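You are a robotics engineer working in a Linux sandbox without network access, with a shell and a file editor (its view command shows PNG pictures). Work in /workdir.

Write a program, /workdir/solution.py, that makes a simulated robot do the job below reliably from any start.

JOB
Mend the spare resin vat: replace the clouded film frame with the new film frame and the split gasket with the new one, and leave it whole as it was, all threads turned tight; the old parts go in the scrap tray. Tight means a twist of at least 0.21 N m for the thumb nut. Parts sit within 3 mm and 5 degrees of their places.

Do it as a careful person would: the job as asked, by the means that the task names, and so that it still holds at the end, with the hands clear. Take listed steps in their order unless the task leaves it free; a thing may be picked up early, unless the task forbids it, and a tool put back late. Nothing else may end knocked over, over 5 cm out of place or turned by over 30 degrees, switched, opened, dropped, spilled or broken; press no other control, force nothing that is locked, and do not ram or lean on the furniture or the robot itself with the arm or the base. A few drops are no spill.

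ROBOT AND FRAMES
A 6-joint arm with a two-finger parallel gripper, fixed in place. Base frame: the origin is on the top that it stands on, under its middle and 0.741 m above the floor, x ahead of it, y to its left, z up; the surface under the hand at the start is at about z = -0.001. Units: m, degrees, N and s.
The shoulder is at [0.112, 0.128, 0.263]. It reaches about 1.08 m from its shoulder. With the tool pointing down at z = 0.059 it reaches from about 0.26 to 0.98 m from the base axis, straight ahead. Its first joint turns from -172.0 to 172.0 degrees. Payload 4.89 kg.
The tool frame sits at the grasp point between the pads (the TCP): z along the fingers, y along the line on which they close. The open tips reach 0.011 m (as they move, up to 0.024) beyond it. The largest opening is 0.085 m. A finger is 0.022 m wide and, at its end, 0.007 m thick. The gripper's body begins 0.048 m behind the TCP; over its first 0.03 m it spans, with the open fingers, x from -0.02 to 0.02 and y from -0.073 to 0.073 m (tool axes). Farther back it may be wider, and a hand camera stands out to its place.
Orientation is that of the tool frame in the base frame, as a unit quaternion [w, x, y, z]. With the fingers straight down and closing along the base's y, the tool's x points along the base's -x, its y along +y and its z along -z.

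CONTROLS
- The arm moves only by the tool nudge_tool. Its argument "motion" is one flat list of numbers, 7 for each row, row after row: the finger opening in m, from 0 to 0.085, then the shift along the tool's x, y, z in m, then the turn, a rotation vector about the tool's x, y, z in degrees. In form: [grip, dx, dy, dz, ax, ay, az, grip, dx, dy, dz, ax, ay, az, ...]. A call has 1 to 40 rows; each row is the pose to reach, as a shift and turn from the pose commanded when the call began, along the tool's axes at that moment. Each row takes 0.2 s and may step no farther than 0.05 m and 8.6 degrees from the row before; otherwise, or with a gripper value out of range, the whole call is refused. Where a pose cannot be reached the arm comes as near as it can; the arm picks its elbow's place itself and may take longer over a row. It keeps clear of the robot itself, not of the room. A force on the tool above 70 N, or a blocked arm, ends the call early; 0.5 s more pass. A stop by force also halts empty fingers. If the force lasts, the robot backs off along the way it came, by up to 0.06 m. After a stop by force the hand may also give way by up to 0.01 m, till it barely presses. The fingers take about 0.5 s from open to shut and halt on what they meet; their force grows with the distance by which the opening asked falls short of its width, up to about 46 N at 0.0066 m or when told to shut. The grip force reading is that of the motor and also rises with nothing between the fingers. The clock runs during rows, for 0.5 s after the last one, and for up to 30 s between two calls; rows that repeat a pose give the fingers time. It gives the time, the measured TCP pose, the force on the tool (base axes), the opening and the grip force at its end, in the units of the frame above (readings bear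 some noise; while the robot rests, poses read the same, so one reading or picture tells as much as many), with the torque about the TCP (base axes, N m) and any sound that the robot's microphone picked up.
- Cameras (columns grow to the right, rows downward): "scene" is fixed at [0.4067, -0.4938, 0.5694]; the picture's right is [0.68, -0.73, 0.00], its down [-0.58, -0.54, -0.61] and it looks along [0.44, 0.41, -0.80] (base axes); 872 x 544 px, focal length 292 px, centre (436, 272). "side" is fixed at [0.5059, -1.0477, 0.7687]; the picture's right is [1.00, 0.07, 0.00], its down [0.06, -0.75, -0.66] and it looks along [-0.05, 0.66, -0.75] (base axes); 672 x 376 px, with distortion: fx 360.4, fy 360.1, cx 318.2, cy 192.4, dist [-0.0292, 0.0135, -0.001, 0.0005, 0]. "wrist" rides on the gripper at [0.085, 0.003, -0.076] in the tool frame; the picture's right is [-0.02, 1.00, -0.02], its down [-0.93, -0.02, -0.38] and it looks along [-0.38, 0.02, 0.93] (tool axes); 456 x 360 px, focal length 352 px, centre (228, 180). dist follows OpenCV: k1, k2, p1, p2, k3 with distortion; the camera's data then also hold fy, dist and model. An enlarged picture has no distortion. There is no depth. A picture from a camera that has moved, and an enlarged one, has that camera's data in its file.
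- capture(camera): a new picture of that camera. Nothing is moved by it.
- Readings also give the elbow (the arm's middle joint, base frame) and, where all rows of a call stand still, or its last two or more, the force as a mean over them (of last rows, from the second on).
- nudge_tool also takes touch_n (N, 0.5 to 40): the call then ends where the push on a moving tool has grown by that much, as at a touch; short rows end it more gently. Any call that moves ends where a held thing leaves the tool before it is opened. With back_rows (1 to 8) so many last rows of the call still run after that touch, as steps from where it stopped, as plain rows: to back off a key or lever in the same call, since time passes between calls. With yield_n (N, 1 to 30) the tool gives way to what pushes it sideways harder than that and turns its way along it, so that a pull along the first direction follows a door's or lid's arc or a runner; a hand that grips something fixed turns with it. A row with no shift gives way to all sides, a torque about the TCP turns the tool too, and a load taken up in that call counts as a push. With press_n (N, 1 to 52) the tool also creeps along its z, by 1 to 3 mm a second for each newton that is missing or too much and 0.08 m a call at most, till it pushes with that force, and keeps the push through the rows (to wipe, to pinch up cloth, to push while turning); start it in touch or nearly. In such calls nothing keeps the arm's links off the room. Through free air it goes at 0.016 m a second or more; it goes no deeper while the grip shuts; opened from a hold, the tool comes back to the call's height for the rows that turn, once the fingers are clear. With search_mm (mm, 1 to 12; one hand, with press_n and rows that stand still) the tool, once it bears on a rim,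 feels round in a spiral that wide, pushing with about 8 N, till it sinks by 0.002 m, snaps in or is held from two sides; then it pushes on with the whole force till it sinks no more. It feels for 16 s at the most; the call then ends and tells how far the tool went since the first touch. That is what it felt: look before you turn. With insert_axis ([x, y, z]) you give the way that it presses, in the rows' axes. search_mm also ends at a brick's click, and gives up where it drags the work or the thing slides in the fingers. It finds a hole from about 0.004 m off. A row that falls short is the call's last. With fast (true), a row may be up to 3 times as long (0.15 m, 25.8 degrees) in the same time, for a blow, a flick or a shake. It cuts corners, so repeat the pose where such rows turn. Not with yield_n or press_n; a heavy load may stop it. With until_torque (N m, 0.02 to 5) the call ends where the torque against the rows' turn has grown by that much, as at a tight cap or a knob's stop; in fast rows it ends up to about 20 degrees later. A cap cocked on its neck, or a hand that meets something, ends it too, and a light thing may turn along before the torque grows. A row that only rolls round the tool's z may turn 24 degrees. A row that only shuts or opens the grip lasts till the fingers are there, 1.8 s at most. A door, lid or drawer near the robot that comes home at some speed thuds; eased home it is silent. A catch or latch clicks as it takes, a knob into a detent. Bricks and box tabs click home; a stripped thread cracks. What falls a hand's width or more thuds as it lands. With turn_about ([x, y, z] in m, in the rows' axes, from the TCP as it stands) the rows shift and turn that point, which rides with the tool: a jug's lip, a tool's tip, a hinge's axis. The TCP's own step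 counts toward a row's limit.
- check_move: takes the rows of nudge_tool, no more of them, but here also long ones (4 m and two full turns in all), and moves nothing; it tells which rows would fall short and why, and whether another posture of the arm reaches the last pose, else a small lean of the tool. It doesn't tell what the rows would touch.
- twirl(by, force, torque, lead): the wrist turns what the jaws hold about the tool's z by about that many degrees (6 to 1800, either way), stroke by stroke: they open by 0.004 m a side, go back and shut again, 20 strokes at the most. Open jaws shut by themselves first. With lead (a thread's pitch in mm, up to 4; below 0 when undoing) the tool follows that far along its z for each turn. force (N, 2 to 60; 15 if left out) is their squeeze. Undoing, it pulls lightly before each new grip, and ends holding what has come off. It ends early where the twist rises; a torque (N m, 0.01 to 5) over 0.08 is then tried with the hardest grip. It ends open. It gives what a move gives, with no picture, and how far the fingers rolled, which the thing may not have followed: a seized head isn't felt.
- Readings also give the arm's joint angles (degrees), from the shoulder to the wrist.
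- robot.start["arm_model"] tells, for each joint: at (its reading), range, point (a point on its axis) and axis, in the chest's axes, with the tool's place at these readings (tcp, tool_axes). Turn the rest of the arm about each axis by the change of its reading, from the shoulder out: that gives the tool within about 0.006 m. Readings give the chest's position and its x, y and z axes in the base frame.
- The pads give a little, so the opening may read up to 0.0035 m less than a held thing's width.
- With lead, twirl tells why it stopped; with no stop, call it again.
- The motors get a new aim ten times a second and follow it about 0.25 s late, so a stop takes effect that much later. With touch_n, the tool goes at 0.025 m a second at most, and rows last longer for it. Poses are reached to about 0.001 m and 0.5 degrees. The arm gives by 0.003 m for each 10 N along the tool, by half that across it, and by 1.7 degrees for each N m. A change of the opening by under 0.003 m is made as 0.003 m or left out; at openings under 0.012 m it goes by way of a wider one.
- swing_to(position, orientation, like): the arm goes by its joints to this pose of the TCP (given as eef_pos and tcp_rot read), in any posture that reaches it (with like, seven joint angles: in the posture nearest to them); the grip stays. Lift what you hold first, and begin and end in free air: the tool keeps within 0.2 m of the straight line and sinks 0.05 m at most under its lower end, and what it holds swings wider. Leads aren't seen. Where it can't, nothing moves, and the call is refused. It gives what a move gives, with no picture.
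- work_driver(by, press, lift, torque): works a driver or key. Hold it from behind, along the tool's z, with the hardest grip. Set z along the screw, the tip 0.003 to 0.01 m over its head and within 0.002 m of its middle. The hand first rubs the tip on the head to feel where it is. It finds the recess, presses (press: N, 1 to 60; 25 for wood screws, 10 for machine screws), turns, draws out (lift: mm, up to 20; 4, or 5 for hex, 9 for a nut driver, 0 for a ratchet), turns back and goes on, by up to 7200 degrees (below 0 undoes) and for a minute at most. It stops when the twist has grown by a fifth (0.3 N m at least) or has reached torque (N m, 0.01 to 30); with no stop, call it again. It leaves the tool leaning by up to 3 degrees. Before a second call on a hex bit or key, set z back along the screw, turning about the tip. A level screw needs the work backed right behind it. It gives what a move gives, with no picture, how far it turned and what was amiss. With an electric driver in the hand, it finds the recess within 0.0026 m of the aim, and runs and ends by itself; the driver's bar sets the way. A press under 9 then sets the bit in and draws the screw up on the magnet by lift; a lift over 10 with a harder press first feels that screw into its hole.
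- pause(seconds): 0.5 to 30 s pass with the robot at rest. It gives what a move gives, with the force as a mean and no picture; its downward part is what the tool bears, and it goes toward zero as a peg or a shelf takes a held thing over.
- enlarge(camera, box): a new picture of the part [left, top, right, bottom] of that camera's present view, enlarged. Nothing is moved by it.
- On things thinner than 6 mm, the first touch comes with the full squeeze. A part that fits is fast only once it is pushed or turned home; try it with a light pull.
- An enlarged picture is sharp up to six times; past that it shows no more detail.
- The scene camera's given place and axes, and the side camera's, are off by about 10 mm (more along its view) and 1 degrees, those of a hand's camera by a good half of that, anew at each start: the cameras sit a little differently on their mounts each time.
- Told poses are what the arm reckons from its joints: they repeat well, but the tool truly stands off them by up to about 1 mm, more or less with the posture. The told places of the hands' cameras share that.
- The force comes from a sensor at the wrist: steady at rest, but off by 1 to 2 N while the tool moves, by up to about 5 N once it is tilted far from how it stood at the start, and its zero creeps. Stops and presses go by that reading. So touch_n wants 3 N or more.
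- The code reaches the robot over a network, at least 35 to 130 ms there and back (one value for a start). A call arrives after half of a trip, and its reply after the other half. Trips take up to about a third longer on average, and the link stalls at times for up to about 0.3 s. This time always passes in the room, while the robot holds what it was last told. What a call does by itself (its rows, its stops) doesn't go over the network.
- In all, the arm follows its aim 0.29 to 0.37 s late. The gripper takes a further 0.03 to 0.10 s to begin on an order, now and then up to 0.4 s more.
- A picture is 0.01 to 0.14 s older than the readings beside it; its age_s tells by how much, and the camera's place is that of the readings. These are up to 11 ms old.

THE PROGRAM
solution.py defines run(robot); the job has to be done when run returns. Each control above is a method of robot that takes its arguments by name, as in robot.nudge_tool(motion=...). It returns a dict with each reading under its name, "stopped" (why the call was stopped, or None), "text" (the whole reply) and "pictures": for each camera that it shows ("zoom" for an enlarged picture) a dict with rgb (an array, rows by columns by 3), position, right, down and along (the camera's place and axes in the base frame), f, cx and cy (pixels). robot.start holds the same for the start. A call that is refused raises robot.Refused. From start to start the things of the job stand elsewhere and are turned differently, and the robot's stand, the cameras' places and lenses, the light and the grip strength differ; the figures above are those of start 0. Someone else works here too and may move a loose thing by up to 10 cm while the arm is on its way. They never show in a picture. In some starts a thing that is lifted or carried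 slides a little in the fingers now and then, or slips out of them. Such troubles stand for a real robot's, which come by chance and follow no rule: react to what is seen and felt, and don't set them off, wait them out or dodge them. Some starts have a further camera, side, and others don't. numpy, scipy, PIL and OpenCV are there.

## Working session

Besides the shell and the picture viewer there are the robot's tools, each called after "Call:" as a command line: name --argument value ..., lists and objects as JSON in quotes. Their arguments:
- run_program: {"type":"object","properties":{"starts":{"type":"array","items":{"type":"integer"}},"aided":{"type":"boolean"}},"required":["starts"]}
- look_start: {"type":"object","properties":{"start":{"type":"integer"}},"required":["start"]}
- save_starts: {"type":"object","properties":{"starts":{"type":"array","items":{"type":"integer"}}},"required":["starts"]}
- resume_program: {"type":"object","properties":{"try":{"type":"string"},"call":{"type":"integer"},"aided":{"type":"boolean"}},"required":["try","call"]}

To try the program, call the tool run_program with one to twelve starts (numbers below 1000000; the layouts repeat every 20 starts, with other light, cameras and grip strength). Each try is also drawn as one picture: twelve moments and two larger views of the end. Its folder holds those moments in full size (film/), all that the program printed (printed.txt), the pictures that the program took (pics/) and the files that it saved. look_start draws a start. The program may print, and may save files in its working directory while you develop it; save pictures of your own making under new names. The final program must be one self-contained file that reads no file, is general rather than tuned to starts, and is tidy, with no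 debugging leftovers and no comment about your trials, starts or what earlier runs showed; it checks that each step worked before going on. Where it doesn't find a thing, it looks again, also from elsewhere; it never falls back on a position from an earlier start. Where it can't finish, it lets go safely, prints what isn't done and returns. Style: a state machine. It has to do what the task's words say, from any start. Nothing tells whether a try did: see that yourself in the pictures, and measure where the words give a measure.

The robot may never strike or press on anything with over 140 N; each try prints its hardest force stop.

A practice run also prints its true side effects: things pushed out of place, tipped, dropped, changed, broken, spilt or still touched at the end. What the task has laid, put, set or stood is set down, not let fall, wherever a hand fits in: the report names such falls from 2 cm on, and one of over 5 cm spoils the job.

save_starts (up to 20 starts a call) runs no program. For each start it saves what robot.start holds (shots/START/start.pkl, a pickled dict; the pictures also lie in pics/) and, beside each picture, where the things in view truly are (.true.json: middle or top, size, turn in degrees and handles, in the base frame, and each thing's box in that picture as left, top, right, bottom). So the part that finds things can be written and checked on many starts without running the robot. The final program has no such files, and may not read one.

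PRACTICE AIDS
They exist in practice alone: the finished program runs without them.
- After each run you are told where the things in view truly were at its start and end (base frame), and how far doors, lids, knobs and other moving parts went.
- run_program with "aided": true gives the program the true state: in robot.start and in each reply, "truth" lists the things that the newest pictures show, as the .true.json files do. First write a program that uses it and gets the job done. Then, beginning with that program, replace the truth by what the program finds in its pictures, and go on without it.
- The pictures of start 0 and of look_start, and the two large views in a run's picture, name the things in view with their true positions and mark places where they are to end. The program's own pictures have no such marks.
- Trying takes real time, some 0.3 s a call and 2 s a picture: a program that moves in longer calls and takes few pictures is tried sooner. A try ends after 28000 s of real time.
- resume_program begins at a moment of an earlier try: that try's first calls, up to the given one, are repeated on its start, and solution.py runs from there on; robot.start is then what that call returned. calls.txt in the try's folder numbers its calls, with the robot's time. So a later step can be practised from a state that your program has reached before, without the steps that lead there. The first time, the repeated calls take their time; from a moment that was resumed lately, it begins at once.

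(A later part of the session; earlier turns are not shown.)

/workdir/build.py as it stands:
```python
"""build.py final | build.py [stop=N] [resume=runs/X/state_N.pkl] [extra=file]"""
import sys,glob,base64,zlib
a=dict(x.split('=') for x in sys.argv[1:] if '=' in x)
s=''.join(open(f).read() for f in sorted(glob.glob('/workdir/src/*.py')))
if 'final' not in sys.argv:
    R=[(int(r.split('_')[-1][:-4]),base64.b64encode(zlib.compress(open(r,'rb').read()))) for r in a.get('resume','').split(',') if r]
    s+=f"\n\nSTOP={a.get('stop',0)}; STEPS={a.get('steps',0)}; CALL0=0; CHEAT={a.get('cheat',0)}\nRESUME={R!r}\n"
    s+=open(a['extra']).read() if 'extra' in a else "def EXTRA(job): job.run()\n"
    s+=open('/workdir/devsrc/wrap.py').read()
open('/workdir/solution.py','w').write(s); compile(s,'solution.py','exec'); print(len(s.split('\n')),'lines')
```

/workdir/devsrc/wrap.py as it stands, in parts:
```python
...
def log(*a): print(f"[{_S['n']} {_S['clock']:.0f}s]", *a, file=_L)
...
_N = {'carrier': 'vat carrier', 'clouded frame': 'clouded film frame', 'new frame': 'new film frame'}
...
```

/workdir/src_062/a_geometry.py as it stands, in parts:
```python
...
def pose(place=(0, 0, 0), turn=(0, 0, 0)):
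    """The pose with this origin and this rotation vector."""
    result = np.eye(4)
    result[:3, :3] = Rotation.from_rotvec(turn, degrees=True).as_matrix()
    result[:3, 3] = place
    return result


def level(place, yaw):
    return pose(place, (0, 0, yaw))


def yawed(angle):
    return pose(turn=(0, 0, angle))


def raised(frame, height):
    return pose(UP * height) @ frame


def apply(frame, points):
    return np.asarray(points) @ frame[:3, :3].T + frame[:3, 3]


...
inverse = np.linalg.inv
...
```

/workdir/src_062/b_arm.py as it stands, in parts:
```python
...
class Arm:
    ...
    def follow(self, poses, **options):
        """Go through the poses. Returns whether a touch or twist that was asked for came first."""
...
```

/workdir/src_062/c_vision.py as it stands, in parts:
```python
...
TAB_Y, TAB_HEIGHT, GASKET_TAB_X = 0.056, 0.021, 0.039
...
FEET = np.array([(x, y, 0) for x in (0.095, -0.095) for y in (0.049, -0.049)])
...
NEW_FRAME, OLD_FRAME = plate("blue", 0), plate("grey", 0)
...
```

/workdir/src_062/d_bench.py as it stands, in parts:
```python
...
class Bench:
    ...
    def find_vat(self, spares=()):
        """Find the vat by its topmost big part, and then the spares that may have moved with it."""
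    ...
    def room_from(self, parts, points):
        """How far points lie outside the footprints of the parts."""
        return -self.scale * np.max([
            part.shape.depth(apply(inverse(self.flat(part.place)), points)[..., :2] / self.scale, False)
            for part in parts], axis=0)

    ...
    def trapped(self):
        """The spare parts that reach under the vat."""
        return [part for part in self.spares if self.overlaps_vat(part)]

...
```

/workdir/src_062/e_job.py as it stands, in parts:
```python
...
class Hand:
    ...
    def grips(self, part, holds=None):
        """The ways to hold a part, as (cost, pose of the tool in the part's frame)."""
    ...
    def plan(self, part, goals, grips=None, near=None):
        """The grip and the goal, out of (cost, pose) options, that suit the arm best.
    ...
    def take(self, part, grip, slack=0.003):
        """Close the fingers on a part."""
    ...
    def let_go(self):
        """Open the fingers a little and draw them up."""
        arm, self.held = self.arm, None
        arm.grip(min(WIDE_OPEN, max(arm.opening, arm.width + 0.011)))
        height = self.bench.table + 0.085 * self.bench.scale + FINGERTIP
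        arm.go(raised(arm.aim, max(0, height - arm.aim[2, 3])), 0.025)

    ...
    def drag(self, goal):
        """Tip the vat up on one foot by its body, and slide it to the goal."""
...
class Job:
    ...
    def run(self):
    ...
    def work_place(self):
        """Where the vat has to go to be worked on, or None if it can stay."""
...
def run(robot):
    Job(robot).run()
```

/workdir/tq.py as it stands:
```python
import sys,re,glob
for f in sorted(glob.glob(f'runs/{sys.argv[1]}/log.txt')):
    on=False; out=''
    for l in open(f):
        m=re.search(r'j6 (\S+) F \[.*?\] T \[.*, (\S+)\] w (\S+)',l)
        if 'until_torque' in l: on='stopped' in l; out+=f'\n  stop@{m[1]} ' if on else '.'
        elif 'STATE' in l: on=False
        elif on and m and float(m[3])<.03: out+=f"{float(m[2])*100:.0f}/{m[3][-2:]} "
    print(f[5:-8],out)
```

```bash
cd /workdir && python3 tq.py '062*' && ./lg 062_start315 805 826 | cut -c1-200 | grep -v "fit\|spot" && ./lg 062_start303 478 500 | cut -c1-260 | grep -v "fit\|spot"; grep -h "plan new" runs/062_start3{02,03,08,11,13}/log.txt | cut -c1-200
```

```text
062_start302 .....
  stop@89.7 -14/45 10/24 7/24 20/24 31/24 22/24 44/24 46/24 28/24 29/45 30/45 33/45 37/48 .....
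  stop@87.2 -9/57 19/57 29/57 40/57 49/57 56/57 
062_start303 .......
  stop@18.6 -10/52 36/48 45/48 51/45 .......
  stop@-26.1 -7/57 16/48 17/48 28/48 37/48 38/45 52/48 
062_start305 .....
  stop@-133.7 -6/51 31/51 35/51 43/51 34/51 39/51 23/48 6/39 40/36 .....
  stop@-140.3 -8/51 27/51 36/51 37/51 23/51 13/45 19/32 51/36 
062_start308 .....
  stop@-14.2 -1/53 6/43 25/36 33/32 37/32 39/36 62/36 .....
  stop@-28.9 -7/49 10/43 -7/36 23/36 29/32 40/32 43/36 61/36 
062_start311 .......
  stop@-98.2 4/52 28/52 36/52 42/52 45/52 .......
  stop@-111.1 9/68 17/68 33/68 42/68 33/68 9/64 0/56 47/48 62/48 
062_start312 .......
  stop@-31.2 -12/55 9/52 16/49 23/44 37/44 46/44 58/44 .......
  stop@-30.6 5/44 26/44 39/44 50/44 62/49 
062_start313 ......
  stop@156.2 6/57 24/57 28/57 27/57 39/61 21/57 -5/54 16/42 54/42 54/46 ......
  stop@154.3 10/57 23/57 30/57 41/57 32/61 16/57 6/25 38/42 47/42 
062_start314 ......
  stop@-135.1 10/53 28/53 21/53 27/53 29/55 23/55 11/53 9/24 27/24 28/24 14/24 24/24 24/45 26/45 22/45 37/48 29/48 33/53 24/53 19/55 8/55 -5/53 -4/24 33/24 38/45 44/53 ......
  stop@-145.8 -2/55 9/55 21/55 23/55 33/55 38/55 29/55 12/48 23/24 42/35 59/24 
062_start315 .....
  stop@36.9 9/81 31/77 7/66 35/59 30/56 40/56 38/59 .....
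  stop@30.6 5/66 24/66 28/66 41/66 53/66 59/74 
062_start316 .......
  stop@-108.1 -10/76 11/76 27/72 10/64 3/26 3/56 47/56 63/56 72/26 .......
  stop@-162.6 -12/64 18/26 27/26 36/56 52/56 64/56 
062_start317 .......
  stop@-135.5 -1/68 44/68 41/71 26/68 10/26 42/52 .......
  stop@-146.3 -1/68 8/68 28/68 26/68 40/68 39/71 29/68 0/64 26/52 52/52 
062_start318 ......
  stop@-110.4 5/52 16/52 14/52 19/52 21/52 12/52 12/48 -1/39 15/32 24/36 26/36 26/36 26/36 24/36 25/39 30/39 23/39 27/45 27/45 33/48 28/48 20/52 7/52 -7/48 1/36 33/36 34/39 29/45 25/52 9/52 -2/48 -15/45 20/32 35/39 33/39 31/45 31/48 23/52 6/52 -11/48 -2/36 44/36 -10/39 
  stop@-162.4 -20/39 34/36 39/39 33/48 30/52 8/52 8/48 -8/36 36/36 41/45 ......
  stop@-121.8 2/32 27/36 31/36 35/36 47/36 59/36 58/36 
[805 1277s] . n 17 [0.3548, -0.1986, 0.1991] j6 -125.0 F [-0.4, -0.8, -0.9] T [0.1, -0.09, 0.02] w 0.0853 
[808 1282s] . n 22 [0.3602, -0.1945, 0.1996] j6 41.0 F [-0.6, -0.8, -0.6] T [0.09, -0.11, -0.01] w 0.0853 
[809 1284s] . n 2 [0.3609, -0.1929, 0.2006] j6 56.3 F [-0.5, -0.5, -0.7] T [0.04, -0.11, 0.0] w 0.0853 
[810 1284s] found dust cover (357.8,-196.5,-3.5 y159.3 t0.0) 
[812 1284s] plan dust cover grip (0.0,0.0,37.8 y0.0 t0.0) goal (359.5,-757.1,42.3 y92.7 t0.0) strain [0.0, 0.0]
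[814 1288s] . n 13 [0.3577, -0.1965, 0.1288] j6 -34.8 F [-0.4, -0.2, -0.3] T [0.01, -0.09, 0.01] w 0.0245 
[815 1289s] . n 2 [0.3582, -0.1964, 0.0643] j6 -34.7 F [-0.4, -0.7, -0.8] T [0.07, -0.09, 0.01] w 0.0245 
[816 1290s] . p 0 {'seconds': 0.5} [0.358, -0.1963, 0.0642] j6 -34.7 F [-0.67, -0.67, -0.77] T [0.08, -0.11, 0.0] w 0.0245 
[817 1293s] . n 8 {'touch_n': 6} [0.358, -0.1962, 0.0339] j6 -34.7 F [-0.6, -0.6, -0.9] T [0.07, -0.12, 0.0] w 0.0245 
[818 1294s] . n 1 [0.358, -0.1962, 0.0338] j6 -34.7 F [-0.46, -0.63, -0.83] T [0.09, -0.1, 0.01] w 0.0 
[818 1294s] SETBACK put_on the fingers did not get the dust cover
[818 1294s] RECOVER
[819 1295s] . n 1 [0.358, -0.1962, 0.0338] j6 -34.7 F [-0.44, -0.64, -0.82] T [0.04, -0.08, 0.02] w 0.0108 
[820 1297s] . n 4 [0.358, -0.1965, 0.1121] j6 -34.8 F [-0.5, -0.6, -1.3] T [0.06, -0.1, 0.0] w 0.0108 
[822 1302s] . n 18 [0.3574, -0.7556, 0.2405] j6 -80.5 F [-0.4, -0.4, -1.1] T [0.04, -0.08, 0.02] w 0.0853 
[825 1309s] . n 22 [0.3629, -0.7598, 0.241] j6 84.4 F [-0.5, -0.2, -1.3] T [0.0, -0.09, 0.01] w 0.0853 
[826 1310s] . n 2 [0.3636, -0.7599, 0.2411] j6 99.5 F [-0.3, -0.1, -0.5] T [0.0, -0.08, 0.01] w 0.0853 
[478 682s] plan new gasket grip (-39.8,-57.2,30.6 y180.0 t0.0) goal (603.0,126.9,10.9 y9.2 t0.0) strain [np.float64(0.6), 0.0]
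[480 685s] . n 13 [0.3261, 0.1414, 0.1335] j6 -2.1 F [0.0, -0.3, -0.3] T [0.06, 0.02, 0.03] w 0.0156 
[481 686s] . n 2 [0.3257, 0.1416, 0.0585] j6 -1.9 F [0.2, -0.2, 0.2] T [0.02, 0.05, 0.03] w 0.0156 
[482 688s] . p 0 {'seconds': 0.5} [0.3258, 0.1415, 0.0587] j6 -1.9 F [-0.03, -0.26, 0.2] T [0.05, 0.04, 0.02] w 0.0156 
[483 690s] . n 8 {'touch_n': 6} [0.3263, 0.1415, 0.0281] j6 -1.9 F [-0.5, -0.3, 0.1] T [0.03, -0.05, 0.03] w 0.0156 
[484 691s] . n 1 [0.3262, 0.1415, 0.0281] j6 -1.9 F [-0.41, -0.39, 1.02] T [0.09, -0.08, -0.01] w 0.0048 
[485 692s] . n 1 [0.3261, 0.1415, 0.0295] j6 -1.9 F [0.1, -0.2, -0.9] T [-0.02, 0.05, 0.01] w 0.0048 
[486 697s] . n 22 {'touch_n': 7} [0.326, 0.1413, 0.1175] j6 -2.0 F [-0.1, -0.4, -1.1] T [0.02, 0.01, -0.01] w 0.0048 
[487 698s] . n 4 {'touch_n': 7} [0.3262, 0.1418, 0.1336] j6 -1.8 F [0.3, -0.4, -1.3] T [0.03, 0.08, 0.0] w 0.0048 
[489 701s] . n 8 [0.5731, 0.0631, 0.1336] j6 -16.8 F [-0.4, 0.5, -1.2] T [-0.13, -0.02, 0.02] w 0.0048 
[490 706s] . n 22 {'touch_n': 4} [0.573, 0.0633, 0.0548] j6 -16.7 F [-0.1, 0.1, -0.2] T [-0.04, 0.01, 0.02] w 0.0048 TOUCH r22
[491 707s] . n 7 {'touch_n': 4} [0.5732, 0.0634, 0.0544] j6 -16.8 F [-0.2, -0.5, 0.0] T [0.06, -0.04, 0.05] w 0.0048 TOUCH r2
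[491 707s] lowered new gasket 12.8
[492 724s] . n 3 {'press_n': 4, 'search_mm': 5} [0.5733, 0.0601, 0.0543] j6 -20.0 F [0.31, -0.1, 2.52] T [0.13, -0.09, -0.59] w 0.0053 the tool went since the first touch: [0.0004, -0.0036, -0.0001]
[493 725s] . n 7 {'touch_n': 4} [0.5733, 0.0601, 0.0543] j6 -19.7 F [4.3, 2.1, -0.3] T [0.03, -0.03, -0.38] w 0.0053 TOUCH r2
[494 726s] . n 7 {'touch_n': 4} [0.5731, 0.0601, 0.0546] j6 -19.5 F [4.8, 2.1, 0.0] T [0.16, -0.07, -0.35] w 0.0053 TOUCH r2
[494 726s] lowered new gasket 13.0
[495 744s] . n 3 {'press_n': 4, 'search_mm': 5} [0.5733, 0.0597, 0.0541] j6 -20.9 F [-0.03, 0.01, 2.41] T [0.17, 0.03, -0.58] w 0.0053 the tool went since the first touch: [0.0005, 0.0001, -0.0003]
[496 744s] . n 7 {'touch_n': 4} [0.5734, 0.0597, 0.0539] j6 -20.7 F [1.6, 3.2, 0.9] T [0.02, 0.19, -0.4] w 0.0053 TOUCH r2
[497 746s] . n 7 {'touch_n': 4} [0.5733, 0.0596, 0.0538] j6 -20.5 F [1.2, 2.3, 0.8] T [0.08, 0.04, -0.19] w 0.0053 TOUCH r2
[497 746s] lowered new gasket 12.2
[497 746s] SETBACK put_on the new gasket does not go into its seat
[497 746s] RECOVER
[498 746s] . n 1 [0.5725, 0.0595, 0.0542] j6 -20.6 F [1.4, 2.2, -0.5] T [0.09, 0.0, -0.26] w 0.0053 
[499 751s] . n 20 {'touch_n': 7} [0.5713, 0.0587, 0.1332] j6 -21.2 F [0.2, 0.1, -1.5] T [-0.05, 0.06, 0.0] w 0.0048 
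[500 751s] plan new gasket grip (-39.8,-57.2,30.6 y180.0 t0.0) goal (399.0,152.0,-2.3 y-77.9 t0.0) strain [0.0, 0.0]
[515 646s]  plan new frame grip (-0.0,-55.2,30.4 y180.0 t0.0) goal (259.1,548.1,3.6 y81.2 t0.0) strain [0.0, 0.0]
[553 697s]  plan new gasket grip (38.4,55.2,30.4 y180.0 t0.0) goal (259.1,548.1,6.6 y-98.8 t0.0) strain [0.0, 0.0]
[440 628s]  plan new frame grip (-0.0,57.2,30.6 y180.0 t0.0) goal (603.0,126.9,7.9 y9.2 t0.0) strain [0.0, 0.0]
[478 682s]  plan new gasket grip (-39.8,-57.2,30.6 y180.0 t0.0) goal (603.0,126.9,10.9 y9.2 t0.0) strain [np.float64(0.6), 0.0]
[500 751s]  plan new gasket grip (-39.8,-57.2,30.6 y180.0 t0.0) goal (399.0,152.0,-2.3 y-77.9 t0.0) strain [0.0, 0.0]
[536 798s]  plan new gasket grip (-39.8,-57.2,30.6 y0.0 t0.0) goal (599.2,121.1,10.9 y-167.9 t0.0) strain [0.0, 0.0]
[430 636s]  plan new frame grip (-0.0,-54.9,30.4 y180.0 t0.0) goal (343.8,-512.7,-0.6 y-48.1 t0.0) strain [0.0, 0.0]
[469 697s]  plan new gasket grip (38.2,54.9,30.4 y180.0 t0.0) goal (343.8,-512.7,2.3 y131.9 t0.0) strain [np.float64(0.64), 0.0]
[114 146s]  plan new frame grip (0.0,-57.9,29.7 y0.0 t0.0) goal (312.3,129.5,-1.6 y-169.9 t0.0) strain [np.float64(0.22), np.float64(0.22)]
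[476 723s]  plan new frame grip (0.0,-57.9,30.7 y0.0 t0.0) goal (544.3,202.7,8.8 y153.2 t0.0) strain [np.float64(0.77), 0.0]
[515 779s]  plan new gasket grip (-40.3,-57.9,30.7 y0.0 t0.0) goal (544.3,202.7,11.9 y-26.8 t0.0) strain [0.0, 0.0]
[401 612s]  plan new frame grip (0.0,55.6,30.5 y0.0 t0.0) goal (159.6,-664.8,8.2 y-60.9 t0.0) strain [0.0, np.float64(0.11)]
[438 664s]  plan new gasket grip (-33.6,-55.6,32.2 y-0.0 t12.0) goal (159.6,-664.8,11.2 y119.1 t0.0) strain [0.0, 0.0]
```

```bash
cd /workdir && grep -h "found dust cover" runs/062_start315/log.txt | cut -c1-200; ls runs | grep -E "start(7|27|107|127|267)$"; ls tmp/*.py | tr '\n' ' '; cat tmp/x17.py
```

```text
[94 92s]  found dust cover (359.6,-758.3,50.7 y94.1 t4.8) 
[810 1284s]  found dust cover (357.8,-196.5,-3.5 y159.3 t0.0) 
[848 1341s]  found dust cover (339.2,-144.3,-3.5 y159.0 t0.0) 
[872 1384s]  found dust cover (359.4,-756.7,42.3 y92.7 t0.0) 
009_start7
010_start7
023_start7
024_start27
028_start7
031_start7
032_start7
035_start7
036_start27
036_start7
039_start27
039_start7
041_start107
041_start127
042_start107
043_start7
044_start107
045_start107
048_start107
049_start267
tmp/collect.py tmp/e1.py tmp/e2.py tmp/e3.py tmp/e4.py tmp/e5.py tmp/e6.py tmp/h7.py tmp/lay.py tmp/ms.py tmp/ot.py tmp/ov.py tmp/ov2.py tmp/p53.py tmp/p55.py tmp/p7.py tmp/p75.py tmp/p7b.py tmp/pall.py tmp/pert.py tmp/q.py tmp/reg.py tmp/remap.py tmp/remap2.py tmp/t1.py tmp/t10.py tmp/t11.py tmp/t12.py tmp/t13.py tmp/t14.py tmp/t2.py tmp/t3.py tmp/t4.py tmp/t5.py tmp/t6.py tmp/t7.py tmp/t8.py tmp/t9.py tmp/trays.py tmp/trays2.py tmp/v.py tmp/v1.py tmp/x10.py tmp/x11.py tmp/x12.py tmp/x13.py tmp/x14.py tmp/x15.py tmp/x16.py tmp/x17.py tmp/x7.py tmp/x8.py tmp/x9.py def EXTRA(job):
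    b,arm,h=job.bench,job.arm,job.hand
    job.states=job.states[:2]; job.run()
    b.find_vat(b.trapped())
    def feet(part): return apply(inverse(part.place)@b.carrier.place,b.scale*FEET)[:,:2]/b.scale
    bars=NEW_FRAME.solids[0]
    part=max(b.trapped(),key=lambda p:bars.depth(feet(p)).max())
    foot=max([f for f in feet(part) if abs(f[0])<90],key=bars.depth)
    def truth(tag):
        F=arm.reading['contact_force'],arm.reading['wrist_torque'][2]
        job.robot.capture(camera='wrist'); job.robot.capture(camera='scene')
        c,t=_T['vat carrier'][0],_T[_N.get(part.name,part.name)][0]
        rel=apply(inverse(level(t['centre'],t['yaw']))@level(c['centre'],c['yaw']),b.scale*FEET)[:,:2]/b.scale
        log('REL',tag,(min(rel,key=lambda f:np.linalg.norm(np.abs(f)-np.abs(foot)))*1000).round(0).tolist(),t['yaw']-c['yaw'],c['tilt'],t['tilt'],F)
    tabs=[(s*part.hold[0],s*TAB_Y,.005) for s in (1,-1)]
    tabs=[t for t in tabs if b.room_from([b.carrier],apply(part.place,b.scale*np.array(t)))>.01]
    grip,_=h.plan(part,[(0,part.place)],h.grips(part,tabs)); h.take(part,grip,.007)
    P=raised(arm.aim@inverse(grip),.001); d=np.array([0,-np.sign(foot[1]),0])
    truth('start')
    try:
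        for k in range(120):
            arm.reading=job.robot.nudge_tool(motion=arm.rows([P@pose(d*(.002+.0005*(k+t/40)))@grip for t in range(1,41)]))
            arm.aim=P@pose(d*(.002+.0005*(k+1)))@grip
            if arm.reading['stopped']: raise Setback(arm.reading['stopped'])
            if k%10==9: truth(k)
    except Setback as e: log('REL SETBACK',e)
    h.let_go(); truth('end')
```

```bash
cd /workdir && grep -h "REL" runs/048_start107/log.txt | cut -c1-160; grep -h "REL" runs/044_start107/log.txt runs/045_start107/log.txt | cut -c1-160 | head -30; ls runs/032_start7/pics | tr '\n' ' '; ls runs/035_start7/pics | tr '\n' ' '; cat tmp/ms.py; sed -n '/^STUD_X\|^TAB_Y\|^FEET\|^PLATE/,/^TRAY/p' src/c_vision.py | head -50
```

```text
[117 139s] REL start [-50.0, 50.0] 46.0 4 1 ([0.1, -2.0, 0.0], 0.02)
[129 227s] REL 9 [-50.0, 57.0] 33.0 4 1 ([-2.6, 2.0, 7.3], -0.04)
[141 314s] REL 19 [-49.0, 57.0] 32.0 4 0 ([-8.7, 4.9, 7.8], -0.08)
[153 402s] REL 29 [-49.0, 57.0] 31.0 4 0 ([-4.0, -1.3, 5.4], -0.14)
[165 490s] REL 39 [-49.0, 57.0] 31.0 4 0 ([-9.9, 2.1, 8.2], -0.24)
[177 578s] REL 49 [-50.0, 57.0] 30.0 4 0 ([-8.9, -1.7, 7.7], -0.25)
[189 666s] REL 59 [-49.0, 56.0] 29.0 4 0 ([-10.4, -0.5, 12.2], -0.18)
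[201 754s] REL 69 [-51.0, 57.0] 28.0 4 0 ([-10.9, -0.1, 11.8], -0.16)
[213 842s] REL 79 [-50.0, 57.0] 28.0 4 0 ([-11.4, -0.8, 11.2], -0.16)
[225 929s] REL 89 [-50.0, 56.0] 27.0 4 0 ([-11.1, 2.8, 11.0], -0.19)
[237 1017s] REL 99 [-52.0, 56.0] 26.0 4 0 ([-10.5, -1.2, 10.4], -0.29)
[249 1105s] REL 109 [-51.0, 56.0] 26.0 4 0 ([-10.7, -2.4, 9.5], -0.25)
[261 1192s] REL 119 [-50.0, 57.0] 27.0 4 0 ([-10.8, 0.4, 10.7], -0.16)
[95 142s] REL start [-50.0, 50.0] dyaw 46.0 tilts 4 1 [-0.002, 0.02] ([1.0, -0.2, 0.1], [0.02, 0.14, 0.02]) f [0.293, -0.821, 0.009] 89.0
[100 150s] REL press 15 [-50.0, 50.0] dyaw 46.0 tilts 4 1 [-0.002, 0.02] ([-0.5, 4.5, 13.6], [0.21, 0.27, -0.04]) f [0.293, -0.821, 0.009] 89.0
[105 158s] REL press 35 [-49.0, 50.0] dyaw 46.0 tilts 4 1 [-0.002, 0.02] ([-1.4, 15.3, 34.4], [0.34, 0.18, 0.02]) f [0.293, -0.822, 0.009] 89.0
[110 167s] REL turn 5 [-51.0, 47.0] dyaw 46.0 tilts 0 0 [-0.002, 0.019] ([2.8, 6.1, 9.1], [-0.14, 0.18, 0.25]) f [0.289, -0.817, 0.009] 95.0
[115 176s] REL turn 5 [-51.0, 52.0] dyaw 40.0 tilts 4 1 [-0.002, 0.021] ([-0.3, 3.4, 0.2], [-0.11, 0.2, 0.36]) f [0.286, -0.811, 0.009] 103.0
[120 185s] REL turn 5 [-50.0, 52.0] dyaw 40.0 tilts 4 1 [-0.002, 0.02] ([1.0, -1.8, 7.5], [0.05, 0.34, 0.52]) f [0.28, -0.813, 0.009] 106.0
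[125 193s] REL turn 5 [-51.0, 52.0] dyaw 40.0 tilts 4 1 [-0.002, 0.02] ([-0.6, -0.2, 9.1], [0.05, 0.22, 0.54]) f [0.275, -0.811, 0.009] 111.0
[130 202s] REL turn -5 [-50.0, 52.0] dyaw 40.0 tilts 4 1 [-0.002, 0.02] ([-0.3, -1.4, 8.2], [0.02, 0.3, 0.48]) f [0.28, -0.815, 0.009] 106.0
[135 210s] REL turn -5 [-50.0, 53.0] dyaw 41.0 tilts 4 1 [-0.002, 0.02] ([-0.5, -2.1, 8.5], [0.15, 0.21, 0.49]) f [0.284, -0.818, 0.009] 101.0
[140 219s] REL turn -5 [-51.0, 52.0] dyaw 40.0 tilts 4 1 [-0.002, 0.02] ([-0.8, 2.6, 9.2], [0.02, 0.3, 0.5]) f [0.288, -0.822, 0.009] 96.0
[145 227s] REL turn -5 [-51.0, 53.0] dyaw 40.0 tilts 4 1 [-0.002, 0.02] ([-0.1, -1.6, 6.5], [0.01, 0.27, 0.52]) f [0.293, -0.826, 0.009] 91.0
[150 236s] REL turn -5 [-50.0, 53.0] dyaw 40.0 tilts 4 1 [-0.002, 0.02] ([-0.3, -1.4, 8.5], [0.03, 0.35, 0.51]) f [0.296, -0.831, 0.009] 86.0
[155 245s] REL turn -5 [-50.0, 51.0] dyaw 40.0 tilts 4 1 [-0.002, 0.02] ([1.6, 0.4, 9.1], [0.15, 0.36, 0.47]) f [0.299, -0.836, 0.009] 81.0
[160 253s] REL turn -5 [-51.0, 52.0] dyaw 40.0 tilts 4 1 [-0.002, 0.02] ([-0.9, 2.5, 9.6], [0.04, 0.32, 0.49]) f [0.301, -0.841, 0.009] 76.0
[165 258s] REL end [-51.0, 52.0] dyaw 40.0 tilts 4 1 [-0.002, 0.02] ([0.2, -0.3, -1.1], [0.06, 0.04, -0.02]) f [0.302, -0.841, 0.009] 76.0
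[95 142s] REL start [-50.0, 50.0] dyaw 46.0 tilts 4 1 [-0.002, 0.02] ([1.0, -0.2, 0.1], [0.02, 0.14, 0.02]) f [0.293, -0.821, 0.009] 89.0
[101 155s] REL roll [-50.0, 50.0] dyaw 46.0 tilts 4 1 [-0.002, 0.02] ([0.0, 3.6, 1.7], [-0.29, 0.34, 0.01]) f [0.297, -0.821, 0.009] 89.0
[107 168s] REL roll [-51.0, 51.0] dyaw 40.0 tilts 2 1 [-0.002, 0.019] ([-1.3, 6.5, 11.4], [-0.01, 0.19, 0.01]) f [0.303, -0.821, 0.009] 90.0
[113 182s] REL roll [-49.0, 54.0] dyaw 36.0 tilts 4 1 [-0.002, 0.02] ([-0.4, 2.4, 3.5], [0.17, 0.27, -0.1]) f [0.305, -0.822, 0.009] 89.0
[119 196s] REL roll [-52.0, 54.0] dyaw 33.0 tilts 4 1 [-0.002, 0.02] ([-0.7, 5.9, 14.0], [0.34, 0.25, -0.09]) f [0.312, -0.82, 0.009] 88.0
[124 208s] REL SETBACK stopped in row 1: the force on the tool passed its limit at 70 N (the readings are from after the stop); the commanded pose is now the me
[127 211s] REL end [-50.0, 54.0] dyaw 33.0 tilts 2 1 [-0.002, 0.02] ([0.9, -0.1, -0.9], [0.02, 0.12, 0.0]) f [0.311, -0.818, 0.009] 89.0
191_wrist.json 191_wrist.png 199_wrist.json 199_wrist.png 200_scene.json 200_scene.png 203_wrist.json 203_wrist.png 204_scene.json 204_scene.png 207_wrist.json 207_wrist.png 208_scene.json 208_scene.png 000_scene.json 000_scene.png 000_side.json 000_side.png 000_wrist.json 000_wrist.png 002_scene.json 002_scene.png 003_side.json 003_side.png 006_wrist.json 006_wrist.png 010_wrist.json 010_wrist.png 013_wrist.json 013_wrist.png 016_wrist.json 016_wrist.png 020_wrist.json 020_wrist.png 023_wrist.json 023_wrist.png 026_wrist.json 026_wrist.png 030_wrist.json 030_wrist.png 033_wrist.json 033_wrist.png 036_wrist.json 036_wrist.png 040_wrist.json 040_wrist.png 043_wrist.json 043_wrist.png 046_wrist.json 046_wrist.png 050_wrist.json 050_wrist.png 053_wrist.json 053_wrist.png 058_wrist.json 058_wrist.png 061_wrist.json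 061_wrist.png 065_wrist.json 065_wrist.png 068_wrist.json 068_wrist.png 073_wrist.json 073_wrist.png 076_wrist.json 076_wrist.png 080_wrist.json 080_wrist.png 084_wrist.json 084_wrist.png 087_wrist.json 087_wrist.png 091_wrist.json 091_wrist.png 097_wrist.json 097_wrist.png 098_zoom.json 098_zoom.png 104_wrist.json 104_wrist.png 105_zoom.json 105_zoom.png import sys
from PIL import Image
run,cols,*ns=sys.argv[1:]; cols=int(cols)
ims=[Image.open(f'runs/{run}/pics/{n}.png' if '_' in n else f'runs/{run}/pics/{n}_wrist.png').convert('RGB') for n in ns]
w=max(i.width for i in ims);h=max(i.height for i in ims)
M=Image.new('RGB',(w*cols,h*((len(ims)+cols-1)//cols)))
for k,i in enumerate(ims): M.paste(i,(k%cols*w,k//cols*h))
M.save('tmp/m.png')
PLATE_HALF, WINDOW_HALF, PLATE_THICKNESS = (0.1017, 0.0517), (0.0618, 0.0378), 0.003
TAB_Y, TAB_HEIGHT, GASKET_TAB_X = 0.056, 0.021, 0.039
STUD_X, STUD_TOP, CARRIER_TOP, BODY_HEIGHT, WALL_Y = 0.089, 0.061, 0.01, 0.033, 0.0415
FEET = np.array([(x, y, 0) for x in (0.095, -0.095) for y in (0.049, -0.049)])


def plate(colour, tab_x):
    tabs = [Solid((0.014, 0.0025), (0, TAB_HEIGHT), (side * tab_x, side * TAB_Y)) for side in (1, -1)]
    return Shape(colour, [Solid(PLATE_HALF, (0, PLATE_THICKNESS), window=WINDOW_HALF)] + tabs)


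NEW_FRAME, OLD_FRAME = plate("blue", 0), plate("grey", 0)
NEW_GASKET, OLD_GASKET = plate("red", GASKET_TAB_X), plate("brown", GASKET_TAB_X)
COVER = Shape("red", [Solid((0.0693, 0.0452), (0.006, 0.009)), Solid((0.019, 0.007), (0.009, 0.026))])
NUT = Shape("yellow", [Solid((0.013,), (0.006, 0.018))])
BODY = Shape("black", [Solid((0.0698, 0.0458), (0, BODY_HEIGHT), window=WINDOW_HALF)]
             + [Solid((0.0163, 0.0125), (0, BODY_HEIGHT), (side * 0.0852, 0)) for side in (1, -1)])
CARRIER = Shape("grey", [Solid((0.1055, 0.0605), (0.004, CARRIER_TOP), window=(0.063, 0.0385))]
                + [Solid((0.003,), (CARRIER_TOP, STUD_TOP), (side * STUD_X, 0)) for side in (1, -1)])
TRAY = Shape("green", [Solid((0.128, 0.157), (0, 0.029))])
```

```bash
cd /workdir && python3 tmp/ms.py 035_start7 2 098_zoom 105_zoom && python3 -c "
from PIL import Image
i=Image.open('tmp/m.png'); print(i.size); i.thumbnail((1400,700)); i.save('tmp/m.png')"
```

```text
(912, 360)
```

View /workdir/tmp/m.png

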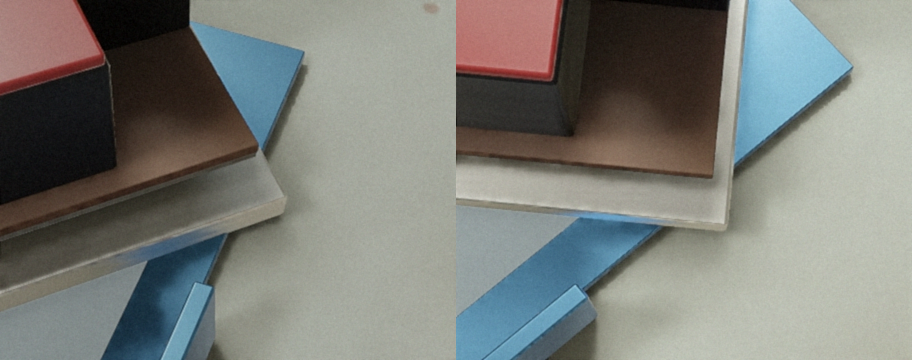

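```bash
cd /workdir && for r in 039_start7 039_start27 042_start107 043_start7; do echo $r; grep -h "REL" runs/$r/log.txt | cut -c1-170 | tail -9; done; ls runs/043_start7/pics runs/042_start107/pics | grep png | tail -22 | tr '\n' ' '; cat tmp/x14.py | head -40
```

```text
039_start7
[104 116s] REL step 2 [[101.0, -60.0], [-51.0, 54.0], [-110.0, -24.0]] dyaw 37.0 tilts 4 1 F [-2.8, -0.5, -0.2] T [-0.03, 0.0, -0.08] c [0.345, -0.824, 0.034] 52.0
[108 126s] REL step 3 [[108.0, -49.0], [-51.0, 55.0], [-105.0, -27.0]] dyaw 33.0 tilts 4 1 F [0.0, 7.3, 10.5] T [0.41, -0.08, -0.06] c [0.346, -0.815, 0.034] 56.0
[112 136s] REL step 4 [[107.0, -50.0], [-50.0, 56.0], [-105.0, -25.0]] dyaw 34.0 tilts 4 1 F [-1.6, 2.9, 6.0] T [0.32, -0.06, 0.21] c [0.349, -0.814, 0.034] 56.0
[116 145s] REL step 5 [[107.0, -52.0], [-48.0, 57.0], [-105.0, -24.0]] dyaw 35.0 tilts 4 1 F [-0.6, 4.2, 11.9] T [0.18, 0.18, 0.36] c [0.353, -0.813, 0.033] 56.0
[120 155s] REL step 6 [[109.0, -51.0], [-49.0, 56.0], [-104.0, -26.0]] dyaw 34.0 tilts 4 1 F [-1.8, -2.2, 8.5] T [0.02, -0.05, 0.48] c [0.356, -0.813, 0.033] 57.0
[124 164s] REL step 7 [[109.0, -48.0], [-50.0, 56.0], [-103.0, -26.0]] dyaw 33.0 tilts 4 1 F [-2.7, 0.9, 10.0] T [-0.14, -0.13, 0.34] c [0.36, -0.813, 0.033] 57.0
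[127 166s] REL z 0.008 [[109.0, -46.0], [-52.0, 55.0], [-104.0, -28.0]] dyaw 32.0 tilts 3 2 F [1.5, 1.3, -5.5] T [-0.03, 0.26, 0.09] c [0.361, -0.813, 0.034] 57.0
[130 167s] REL z 0 [[109.0, -48.0], [-50.0, 56.0], [-103.0, -26.0]] dyaw 33.0 tilts 4 1 F [-0.1, 5.1, 4.0] T [-0.14, 0.08, 0.16] c [0.36, -0.813, 0.033] 57.0
[134 171s] REL end [[110.0, -46.0], [-52.0, 55.0], [-103.0, -28.0]] dyaw 32.0 tilts 4 1 F [-0.5, -0.1, -0.7] T [0.01, -0.09, -0.01] c [0.361, -0.813, 0.033] 58.0
039_start27
[103 116s] REL step 2 [[95.0, -69.0], [-51.0, 53.0], [-114.0, -22.0]] dyaw 40.0 tilts 4 1 F [-1.2, 4.8, 6.6] T [0.03, 0.28, -0.02] c [0.349, -0.828, 0.034] 49.0
[107 126s] REL step 3 [[108.0, -50.0], [-50.0, 56.0], [-104.0, -25.0]] dyaw 34.0 tilts 4 1 F [1.7, 2.6, 12.2] T [0.49, 0.12, -0.23] c [0.346, -0.817, 0.034] 55.0
[111 135s] REL step 4 [[107.0, -51.0], [-50.0, 56.0], [-105.0, -26.0]] dyaw 34.0 tilts 4 1 F [-0.3, 4.8, 9.6] T [0.29, -0.03, 0.19] c [0.35, -0.814, 0.034] 56.0
[115 145s] REL step 5 [[106.0, -52.0], [-50.0, 57.0], [-106.0, -24.0]] dyaw 35.0 tilts 4 1 F [-0.3, 5.7, 14.0] T [0.35, 0.15, 0.24] c [0.354, -0.814, 0.033] 55.0
[119 154s] REL step 6 [[107.0, -51.0], [-50.0, 56.0], [-105.0, -26.0]] dyaw 34.0 tilts 4 1 F [-2.7, 0.5, 12.4] T [0.14, -0.02, 0.33] c [0.357, -0.815, 0.033] 56.0
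[123 164s] REL step 7 [[107.0, -51.0], [-50.0, 56.0], [-105.0, -26.0]] dyaw 34.0 tilts 4 1 F [-2.4, 1.4, 12.1] T [-0.06, 0.15, 0.31] c [0.361, -0.815, 0.033] 56.0
[126 165s] REL z 0.008 [[109.0, -49.0], [-50.0, 55.0], [-104.0, -27.0]] dyaw 33.0 tilts 3 2 F [-1.0, 0.6, -5.6] T [-0.11, 0.33, 0.06] c [0.362, -0.814, 0.034] 56.0
[129 167s] REL z 0 [[108.0, -49.0], [-49.0, 57.0], [-104.0, -24.0]] dyaw 34.0 tilts 4 1 F [-2.0, 5.1, 7.3] T [0.23, 0.02, 0.15] c [0.361, -0.814, 0.033] 56.0
[133 170s] REL end [[108.0, -48.0], [-51.0, 56.0], [-104.0, -26.0]] dyaw 33.0 tilts 4 1 F [0.4, -0.2, 0.1] T [0.02, 0.07, 0.0] c [0.363, -0.815, 0.033] 57.0
042_start107
[97 221s] REL start [[103.0, -59.0], [-51.0, 52.0], [-108.0, -27.0]] dyaw 36.0 tilts 2 1 [-0.002, 0.02] F [0.8, 0.2, -0.8] f [0.314, -0.818, 0.009] 91.0
[110 231s] REL tip 8 [[104.0, -61.0], [-50.0, 50.0], [-108.0, -29.0]] dyaw 36.0 tilts 6 10 [-0.002, 0.041] F [1.4, -1.9, -8.7] f [0.316, -0.817, 0.019] 90.0
[115 233s] REL tip 16 [[105.0, -62.0], [-51.0, 47.0], [-107.0, -33.0]] dyaw 35.0 tilts 14 19 [0.007, 0.075] F [2.2, -1.9, -11.9] f [0.32, -0.815, 0.041] 90.0
[120 235s] REL tip 24 [[104.0, -64.0], [-52.0, 45.0], [-108.0, -35.0]] dyaw 35.0 tilts 22 26 [0.016, 0.104] F [-0.1, -2.9, -8.5] f [0.326, -0.812, 0.06] 91.0
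[125 238s] REL tip 6 [[103.0, -61.0], [-51.0, 50.0], [-109.0, -29.0]] dyaw 36.0 tilts 5 10 [-0.002, 0.038] F [3.3, 0.8, -8.3] f [0.315, -0.816, 0.018] 91.0
[135 246s] REL down [[104.0, -58.0], [-50.0, 53.0], [-107.0, -26.0]] dyaw 36.0 tilts 2 1 [-0.002, 0.02] F [0.5, -0.5, -1.3] f [0.313, -0.819, 0.009] 91.0
043_start7
[97 205s] REL start [[110.0, -46.0], [-52.0, 55.0], [-103.0, -28.0]] dyaw 32.0 tilts 4 1 [-0.002, 0.02] F [-1.0, 0.9, -0.8] f [0.325, -0.816, 0.009] 90.0
[110 215s] REL tip 8 [[110.0, -50.0], [-51.0, 51.0], [-103.0, -32.0]] dyaw 32.0 tilts 7 11 [-0.001, 0.043] F [-2.1, 0.3, -6.8] f [0.327, -0.815, 0.021] 89.0
[115 216s] REL tip 16 [[112.0, -51.0], [-49.0, 50.0], [-101.0, -33.0]] dyaw 32.0 tilts 14 19 [0.006, 0.074] F [-2.8, -1.3, -6.5] f [0.332, -0.814, 0.04] 90.0
[120 218s] REL tip 24 [[112.0, -50.0], [-51.0, 48.0], [-102.0, -36.0]] dyaw 31.0 tilts 21 26 [0.014, 0.102] F [-1.1, 1.2, -6.2] f [0.339, -0.81, 0.058] 90.0
[125 221s] REL tip 6 [[109.0, -51.0], [-50.0, 53.0], [-103.0, -29.0]] dyaw 33.0 tilts 6 10 [-0.003, 0.039] F [1.8, 1.9, -10.1] f [0.327, -0.815, 0.018] 90.0
[136 229s] REL down [[112.0, -46.0], [-49.0, 55.0], [-101.0, -28.0]] dyaw 32.0 tilts 4 1 [-0.002, 0.02] F [0.1, 0.3, -0.3] f [0.326, -0.819, 0.009] 90.0
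187_side.png 188_zoom.png 198_scene.png 199_wrist.png 200_side.png 201_zoom.png 203_scene.png 204_wrist.png 205_side.png 206_zoom.png 208_scene.png 209_wrist.png 210_side.png 211_zoom.png 213_scene.png 214_wrist.png 215_side.png 216_zoom.png 224_scene.png 225_wrist.png 226_side.png 227_zoom.png def EXTRA(job):
    b,arm,h=job.bench,job.arm,job.hand
    arm.reading=job.robot.pause(seconds=.5); arm.aim=arm.pose; arm.opening=WIDE_OPEN
    b.set_vat(level((.361,-.813,b.table+.007),57)); f=b.new_frame; f.place=level((.325,-.816,b.table),90); Job.work_place=lambda s:None; job.take_off(b.cover)
    def truth(tag):
        job.robot.capture(camera='scene'); job.robot.capture(camera='wrist')
        if 'side' in b.fixed_cameras:
            v=View(job.robot.capture(camera='side')['pictures']['side']); u,w=v.project(f.place[:3,3]); r=v.lens[0,0]*.17/np.linalg.norm(v.frame[:3,3]-f.place[:3,3])
            job.robot.enlarge(camera='side',box=[int(u-r),int(w-r*.7),int(u+r),int(w+r*.7)])
        c,t=_T['vat carrier'][0],_T['new film frame'][0]
        rel=apply(inverse(level(t['centre'],t['yaw']))@level(c['centre'],c['yaw']),b.scale*FEET)[:,:2]*1000/b.scale
        log('REL',tag,[r.round(0).tolist() for r in rel if abs(r[0])<115 and abs(r[1])<70],'dyaw',t['yaw']-c['yaw'],'tilts',c['tilt'],t['tilt'],t['foot_top_z'],'F',arm.reading['contact_force'],'f',t['centre'],t['yaw'])
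    truth('start')
    part=b.body
    start,seat=b.flat(b.carrier.place),pose(b.scale*np.array(part.seat))
    foot=b.scale*FEET[1]
    hold=(-0.045*np.sign(foot[0]),-part.hold[1]*np.sign(foot[1]),.008)
    axis=unit(np.cross(hold-foot,UP))
    tip=lambda t: start@pose(foot,axis*t)@pose(-foot)@seat
    g,_=h.plan(part,[(0,part.place)],[(c+arm.strain(tip(20)@g),g) for c,g in h.grips(part,[hold])])
    h.take(part,g,.007)
    for t in (8,16,24,6):
        arm.follow(line(arm.aim,tip(t)@g,.007,2)); truth(f"tip {t}")
    for tool in line(arm.aim,tip(0)@g,.004,2):
        if arm.reading['contact_force'][2]<3: arm.follow([tool])
    h.let_go(); truth('down')
```

```bash
cd /workdir && cat > tmp/x18.py <<'E'
def EXTRA(job):
    b,arm,h=job.bench,job.arm,job.hand
    states=job.states; job.states=states[:2]; job.run()
    b.find_vat(b.trapped())
    part=b.new_frame; bars=NEW_FRAME.solids[0]
    F=apply(inverse(part.place)@b.carrier.place,b.scale*FEET)[:,:2]/b.scale
    foot=max(F,key=bars.depth)
    def truth(tag):
        f=arm.reading['contact_force'],arm.reading['wrist_torque'][2]
        job.robot.capture(camera='wrist'); job.robot.capture(camera='scene')
        c,t=_T['vat carrier'][0],_T[_N.get(part.name,part.name)][0]
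        rel=apply(inverse(level(t['centre'],t['yaw']))@level(c['centre'],c['yaw']),b.scale*FEET)[:,:2]/b.scale
        log('REL',tag,(min(rel,key=lambda f:np.linalg.norm(np.abs(f)-np.abs(foot)))*1000).round(0).tolist(),t['yaw']-c['yaw'],c['tilt'],t['tilt'],c['centre'],f)
    tabs=[(s*part.hold[0]+o,s*TAB_Y,.005) for s in (1,-1) for o in (.007,-.007)]
    tab=max(tabs,key=lambda t:b.room_from([b.carrier],apply(part.place,b.scale*np.array(t))))
    grip,_=h.plan(part,[(0,part.place)],h.grips(part,[tab])); h.take(part,grip,.007)
    P=raised(arm.aim@inverse(grip),.002)
    ang=(0,20,45)[int(abs(job.robot.start['eef_pos'][0])*1e4)%3]
    d=np.array([-np.sign(foot[0])*np.cos(np.radians(ang)),-np.sign(foot[1])*np.sin(np.radians(ang)),0])
    truth(f'start {ang}')
    try:
        for k in range(20):
            P=P@pose(.002*d)
            arm.follow([P@grip@yawed(turn) for turn in 2*(0,4,8,4,0,-4,-8,-4)+(0,)])
            if k%4==3: truth(k)
    except Setback as e: log('REL SETBACK',e)
    part.place=P; h.let_go(); truth('end')
    b.find_vat([part]); goal=job.work_place()
    if goal is not None: h.drag(goal)
    truth('dragged')
E
python3 build.py extra=tmp/x18.py
```

```text
1642 lines
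```

Call:
run_program --starts '[7,27,107,127]' --aided true

```text
start 7: the program ran to its end; ended at 311 s after 218 calls; force stops 0; side effects: none; picture: runs/063_start7/film.png
truly, at the start (base frame, m): vat carrier middle [0.344, -0.841, 0.034], turned 43.0 degrees; new film frame middle [0.293, -0.821, 0.009], turned 89.0 degrees; new gasket middle [0.113, -0.826, 0.008], turned 90.0 degrees; vat body middle [0.344, -0.84, 0.038], turned 43.0 degrees; dust cover middle [0.343, -0.84, 0.061], turned 43.0 degrees; thumb nut middle [0.279, -0.9, 0.061], turned -114.0 degrees; thumb nut middle [0.405, -0.781, 0.065], turned 47.0 degrees; clouded film frame middle [0.346, -0.841, 0.028], turned 43.0 degrees; split gasket middle [0.345, -0.841, 0.03], turned 43.0 degrees; scrap tray top [0.237, -0.434, 0.002], turned -104.0 degrees; scrap tray middle [0.237, -0.434, 0.014], turned -104.0 degrees
truly, at the end (base frame, m): vat carrier middle [0.128, -0.648, 0.031], turned 0.0 degrees; new film frame middle [0.105, -0.62, 0.009], turned 31.0 degrees; new gasket middle [0.113, -0.826, 0.008], turned 90.0 degrees; vat body middle [0.128, -0.647, 0.038], turned 0.0 degrees; dust cover middle [0.362, -0.223, 0.01], turned 3.0 degrees; thumb nut middle [0.041, -0.646, 0.061], turned -142.0 degrees; thumb nut middle [0.214, -0.647, 0.064], turned 150.0 degrees; clouded film frame middle [0.128, -0.649, 0.027], turned 0.0 degrees; split gasket middle [0.128, -0.648, 0.03], turned 0.0 degrees; scrap tray top [0.239, -0.412, 0.002], turned -107.0 degrees; leaflet middle [-0.109, -0.616, 0.141], turned 86.0 degrees; scrap tray middle [0.239, -0.412, 0.014], turned -107.0 degrees
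The vat is mended.

start 27: the program ran to its end; ended at 306 s after 216 calls; force stops 0; side effects: none; picture: runs/063_start27/film.png
truly, at the start (base frame, m): vat carrier middle [0.344, -0.841, 0.034], turned 43.0 degrees; new film frame middle [0.293, -0.821, 0.009], turned 89.0 degrees; new gasket middle [0.113, -0.826, 0.008], turned 90.0 degrees; vat body middle [0.344, -0.84, 0.038], turned 43.0 degrees; dust cover middle [0.343, -0.84, 0.061], turned 43.0 degrees; thumb nut middle [0.279, -0.9, 0.061], turned -114.0 degrees; thumb nut middle [0.405, -0.781, 0.065], turned 47.0 degrees; clouded film frame middle [0.346, -0.841, 0.028], turned 43.0 degrees; split gasket middle [0.345, -0.841, 0.03], turned 43.0 degrees; scrap tray top [0.237, -0.434, 0.002], turned -104.0 degrees; scrap tray middle [0.237, -0.434, 0.014], turned -104.0 degrees
truly, at the end (base frame, m): vat carrier middle [0.156, -0.652, 0.031], turned 0.0 degrees; new film frame middle [0.133, -0.624, 0.009], turned 31.0 degrees; new gasket middle [0.113, -0.826, 0.008], turned 90.0 degrees; vat body middle [0.157, -0.651, 0.038], turned 0.0 degrees; dust cover middle [0.366, -0.209, 0.01], turned 84.0 degrees; thumb nut middle [0.069, -0.65, 0.061], turned -143.0 degrees; thumb nut middle [0.242, -0.65, 0.064], turned 151.0 degrees; clouded film frame middle [0.157, -0.653, 0.027], turned 0.0 degrees; split gasket middle [0.157, -0.652, 0.03], turned 0.0 degrees; scrap tray top [0.24, -0.408, 0.002], turned -105.0 degrees; leaflet middle [-0.104, -0.616, 0.141], turned 86.0 degrees; scrap tray middle [0.24, -0.408, 0.014], turned -105.0 degrees
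The vat is mended.

start 107: the program ran to its end; ended at 321 s after 219 calls; force stops 0; side effects: none; picture: runs/063_start107/film.png
truly, at the start (base frame, m): vat carrier middle [0.344, -0.841, 0.034], turned 43.0 degrees; new film frame middle [0.293, -0.821, 0.009], turned 89.0 degrees; new gasket middle [0.113, -0.826, 0.008], turned 90.0 degrees; vat body middle [0.344, -0.84, 0.038], turned 43.0 degrees; dust cover middle [0.343, -0.84, 0.061], turned 43.0 degrees; thumb nut middle [0.279, -0.9, 0.061], turned -114.0 degrees; thumb nut middle [0.405, -0.781, 0.065], turned 47.0 degrees; clouded film frame middle [0.346, -0.841, 0.028], turned 43.0 degrees; split gasket middle [0.345, -0.841, 0.03], turned 43.0 degrees; scrap tray top [0.237, -0.434, 0.002], turned -104.0 degrees; leaflet middle [-0.104, -0.616, 0.141], turned 86.0 degrees
truly, at the end (base frame, m): vat carrier middle [0.122, -0.653, 0.031], turned 1.0 degrees; new film frame middle [0.098, -0.626, 0.009], turned 32.0 degrees; new gasket middle [0.113, -0.826, 0.008], turned 90.0 degrees; vat body middle [0.122, -0.652, 0.038], turned 1.0 degrees; dust cover middle [0.365, -0.229, 0.01], turned 3.0 degrees; thumb nut middle [0.034, -0.652, 0.061], turned -143.0 degrees; thumb nut middle [0.208, -0.65, 0.063], turned 136.0 degrees; clouded film frame middle [0.122, -0.654, 0.027], turned 1.0 degrees; split gasket middle [0.122, -0.653, 0.03], turned 1.0 degrees; scrap tray top [0.239, -0.419, 0.002], turned -106.0 degrees; leaflet middle [-0.115, -0.616, 0.141], turned 86.0 degrees; scrap tray middle [0.239, -0.419, 0.014], turned -106.0 degrees
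The vat is mended.

start 127: the program ran to its end; ended at 310 s after 220 calls; force stops 0; side effects: none; picture: runs/063_start127/film.png
truly, at the start (base frame, m): vat carrier middle [0.344, -0.841, 0.034], turned 43.0 degrees; new film frame middle [0.293, -0.821, 0.009], turned 89.0 degrees; new gasket middle [0.113, -0.826, 0.008], turned 90.0 degrees; vat body middle [0.344, -0.84, 0.038], turned 43.0 degrees; dust cover middle [0.343, -0.84, 0.061], turned 43.0 degrees; thumb nut middle [0.279, -0.9, 0.061], turned -114.0 degrees; thumb nut middle [0.405, -0.781, 0.065], turned 47.0 degrees; clouded film frame middle [0.346, -0.841, 0.028], turned 43.0 degrees; split gasket middle [0.345, -0.841, 0.03], turned 43.0 degrees; scrap tray top [0.237, -0.434, 0.002], turned -104.0 degrees; scrap tray middle [0.237, -0.434, 0.014], turned -104.0 degrees
truly, at the end (base frame, m): vat carrier middle [0.125, -0.653, 0.031], turned 0.0 degrees; new film frame middle [0.102, -0.625, 0.009], turned 31.0 degrees; new gasket middle [0.113, -0.826, 0.008], turned 90.0 degrees; vat body middle [0.126, -0.652, 0.038], turned 0.0 degrees; dust cover middle [0.373, -0.214, 0.01], turned 83.0 degrees; thumb nut middle [0.038, -0.651, 0.061], turned -144.0 degrees; thumb nut middle [0.211, -0.651, 0.063], turned 147.0 degrees; clouded film frame middle [0.126, -0.654, 0.027], turned 0.0 degrees; split gasket middle [0.126, -0.653, 0.03], turned 0.0 degrees; scrap tray top [0.239, -0.417, 0.002], turned -106.0 degrees; leaflet middle [-0.112, -0.616, 0.141], turned 86.0 degrees; scrap tray middle [0.239, -0.417, 0.014], turned -106.0 degrees
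The vat is mended.
```

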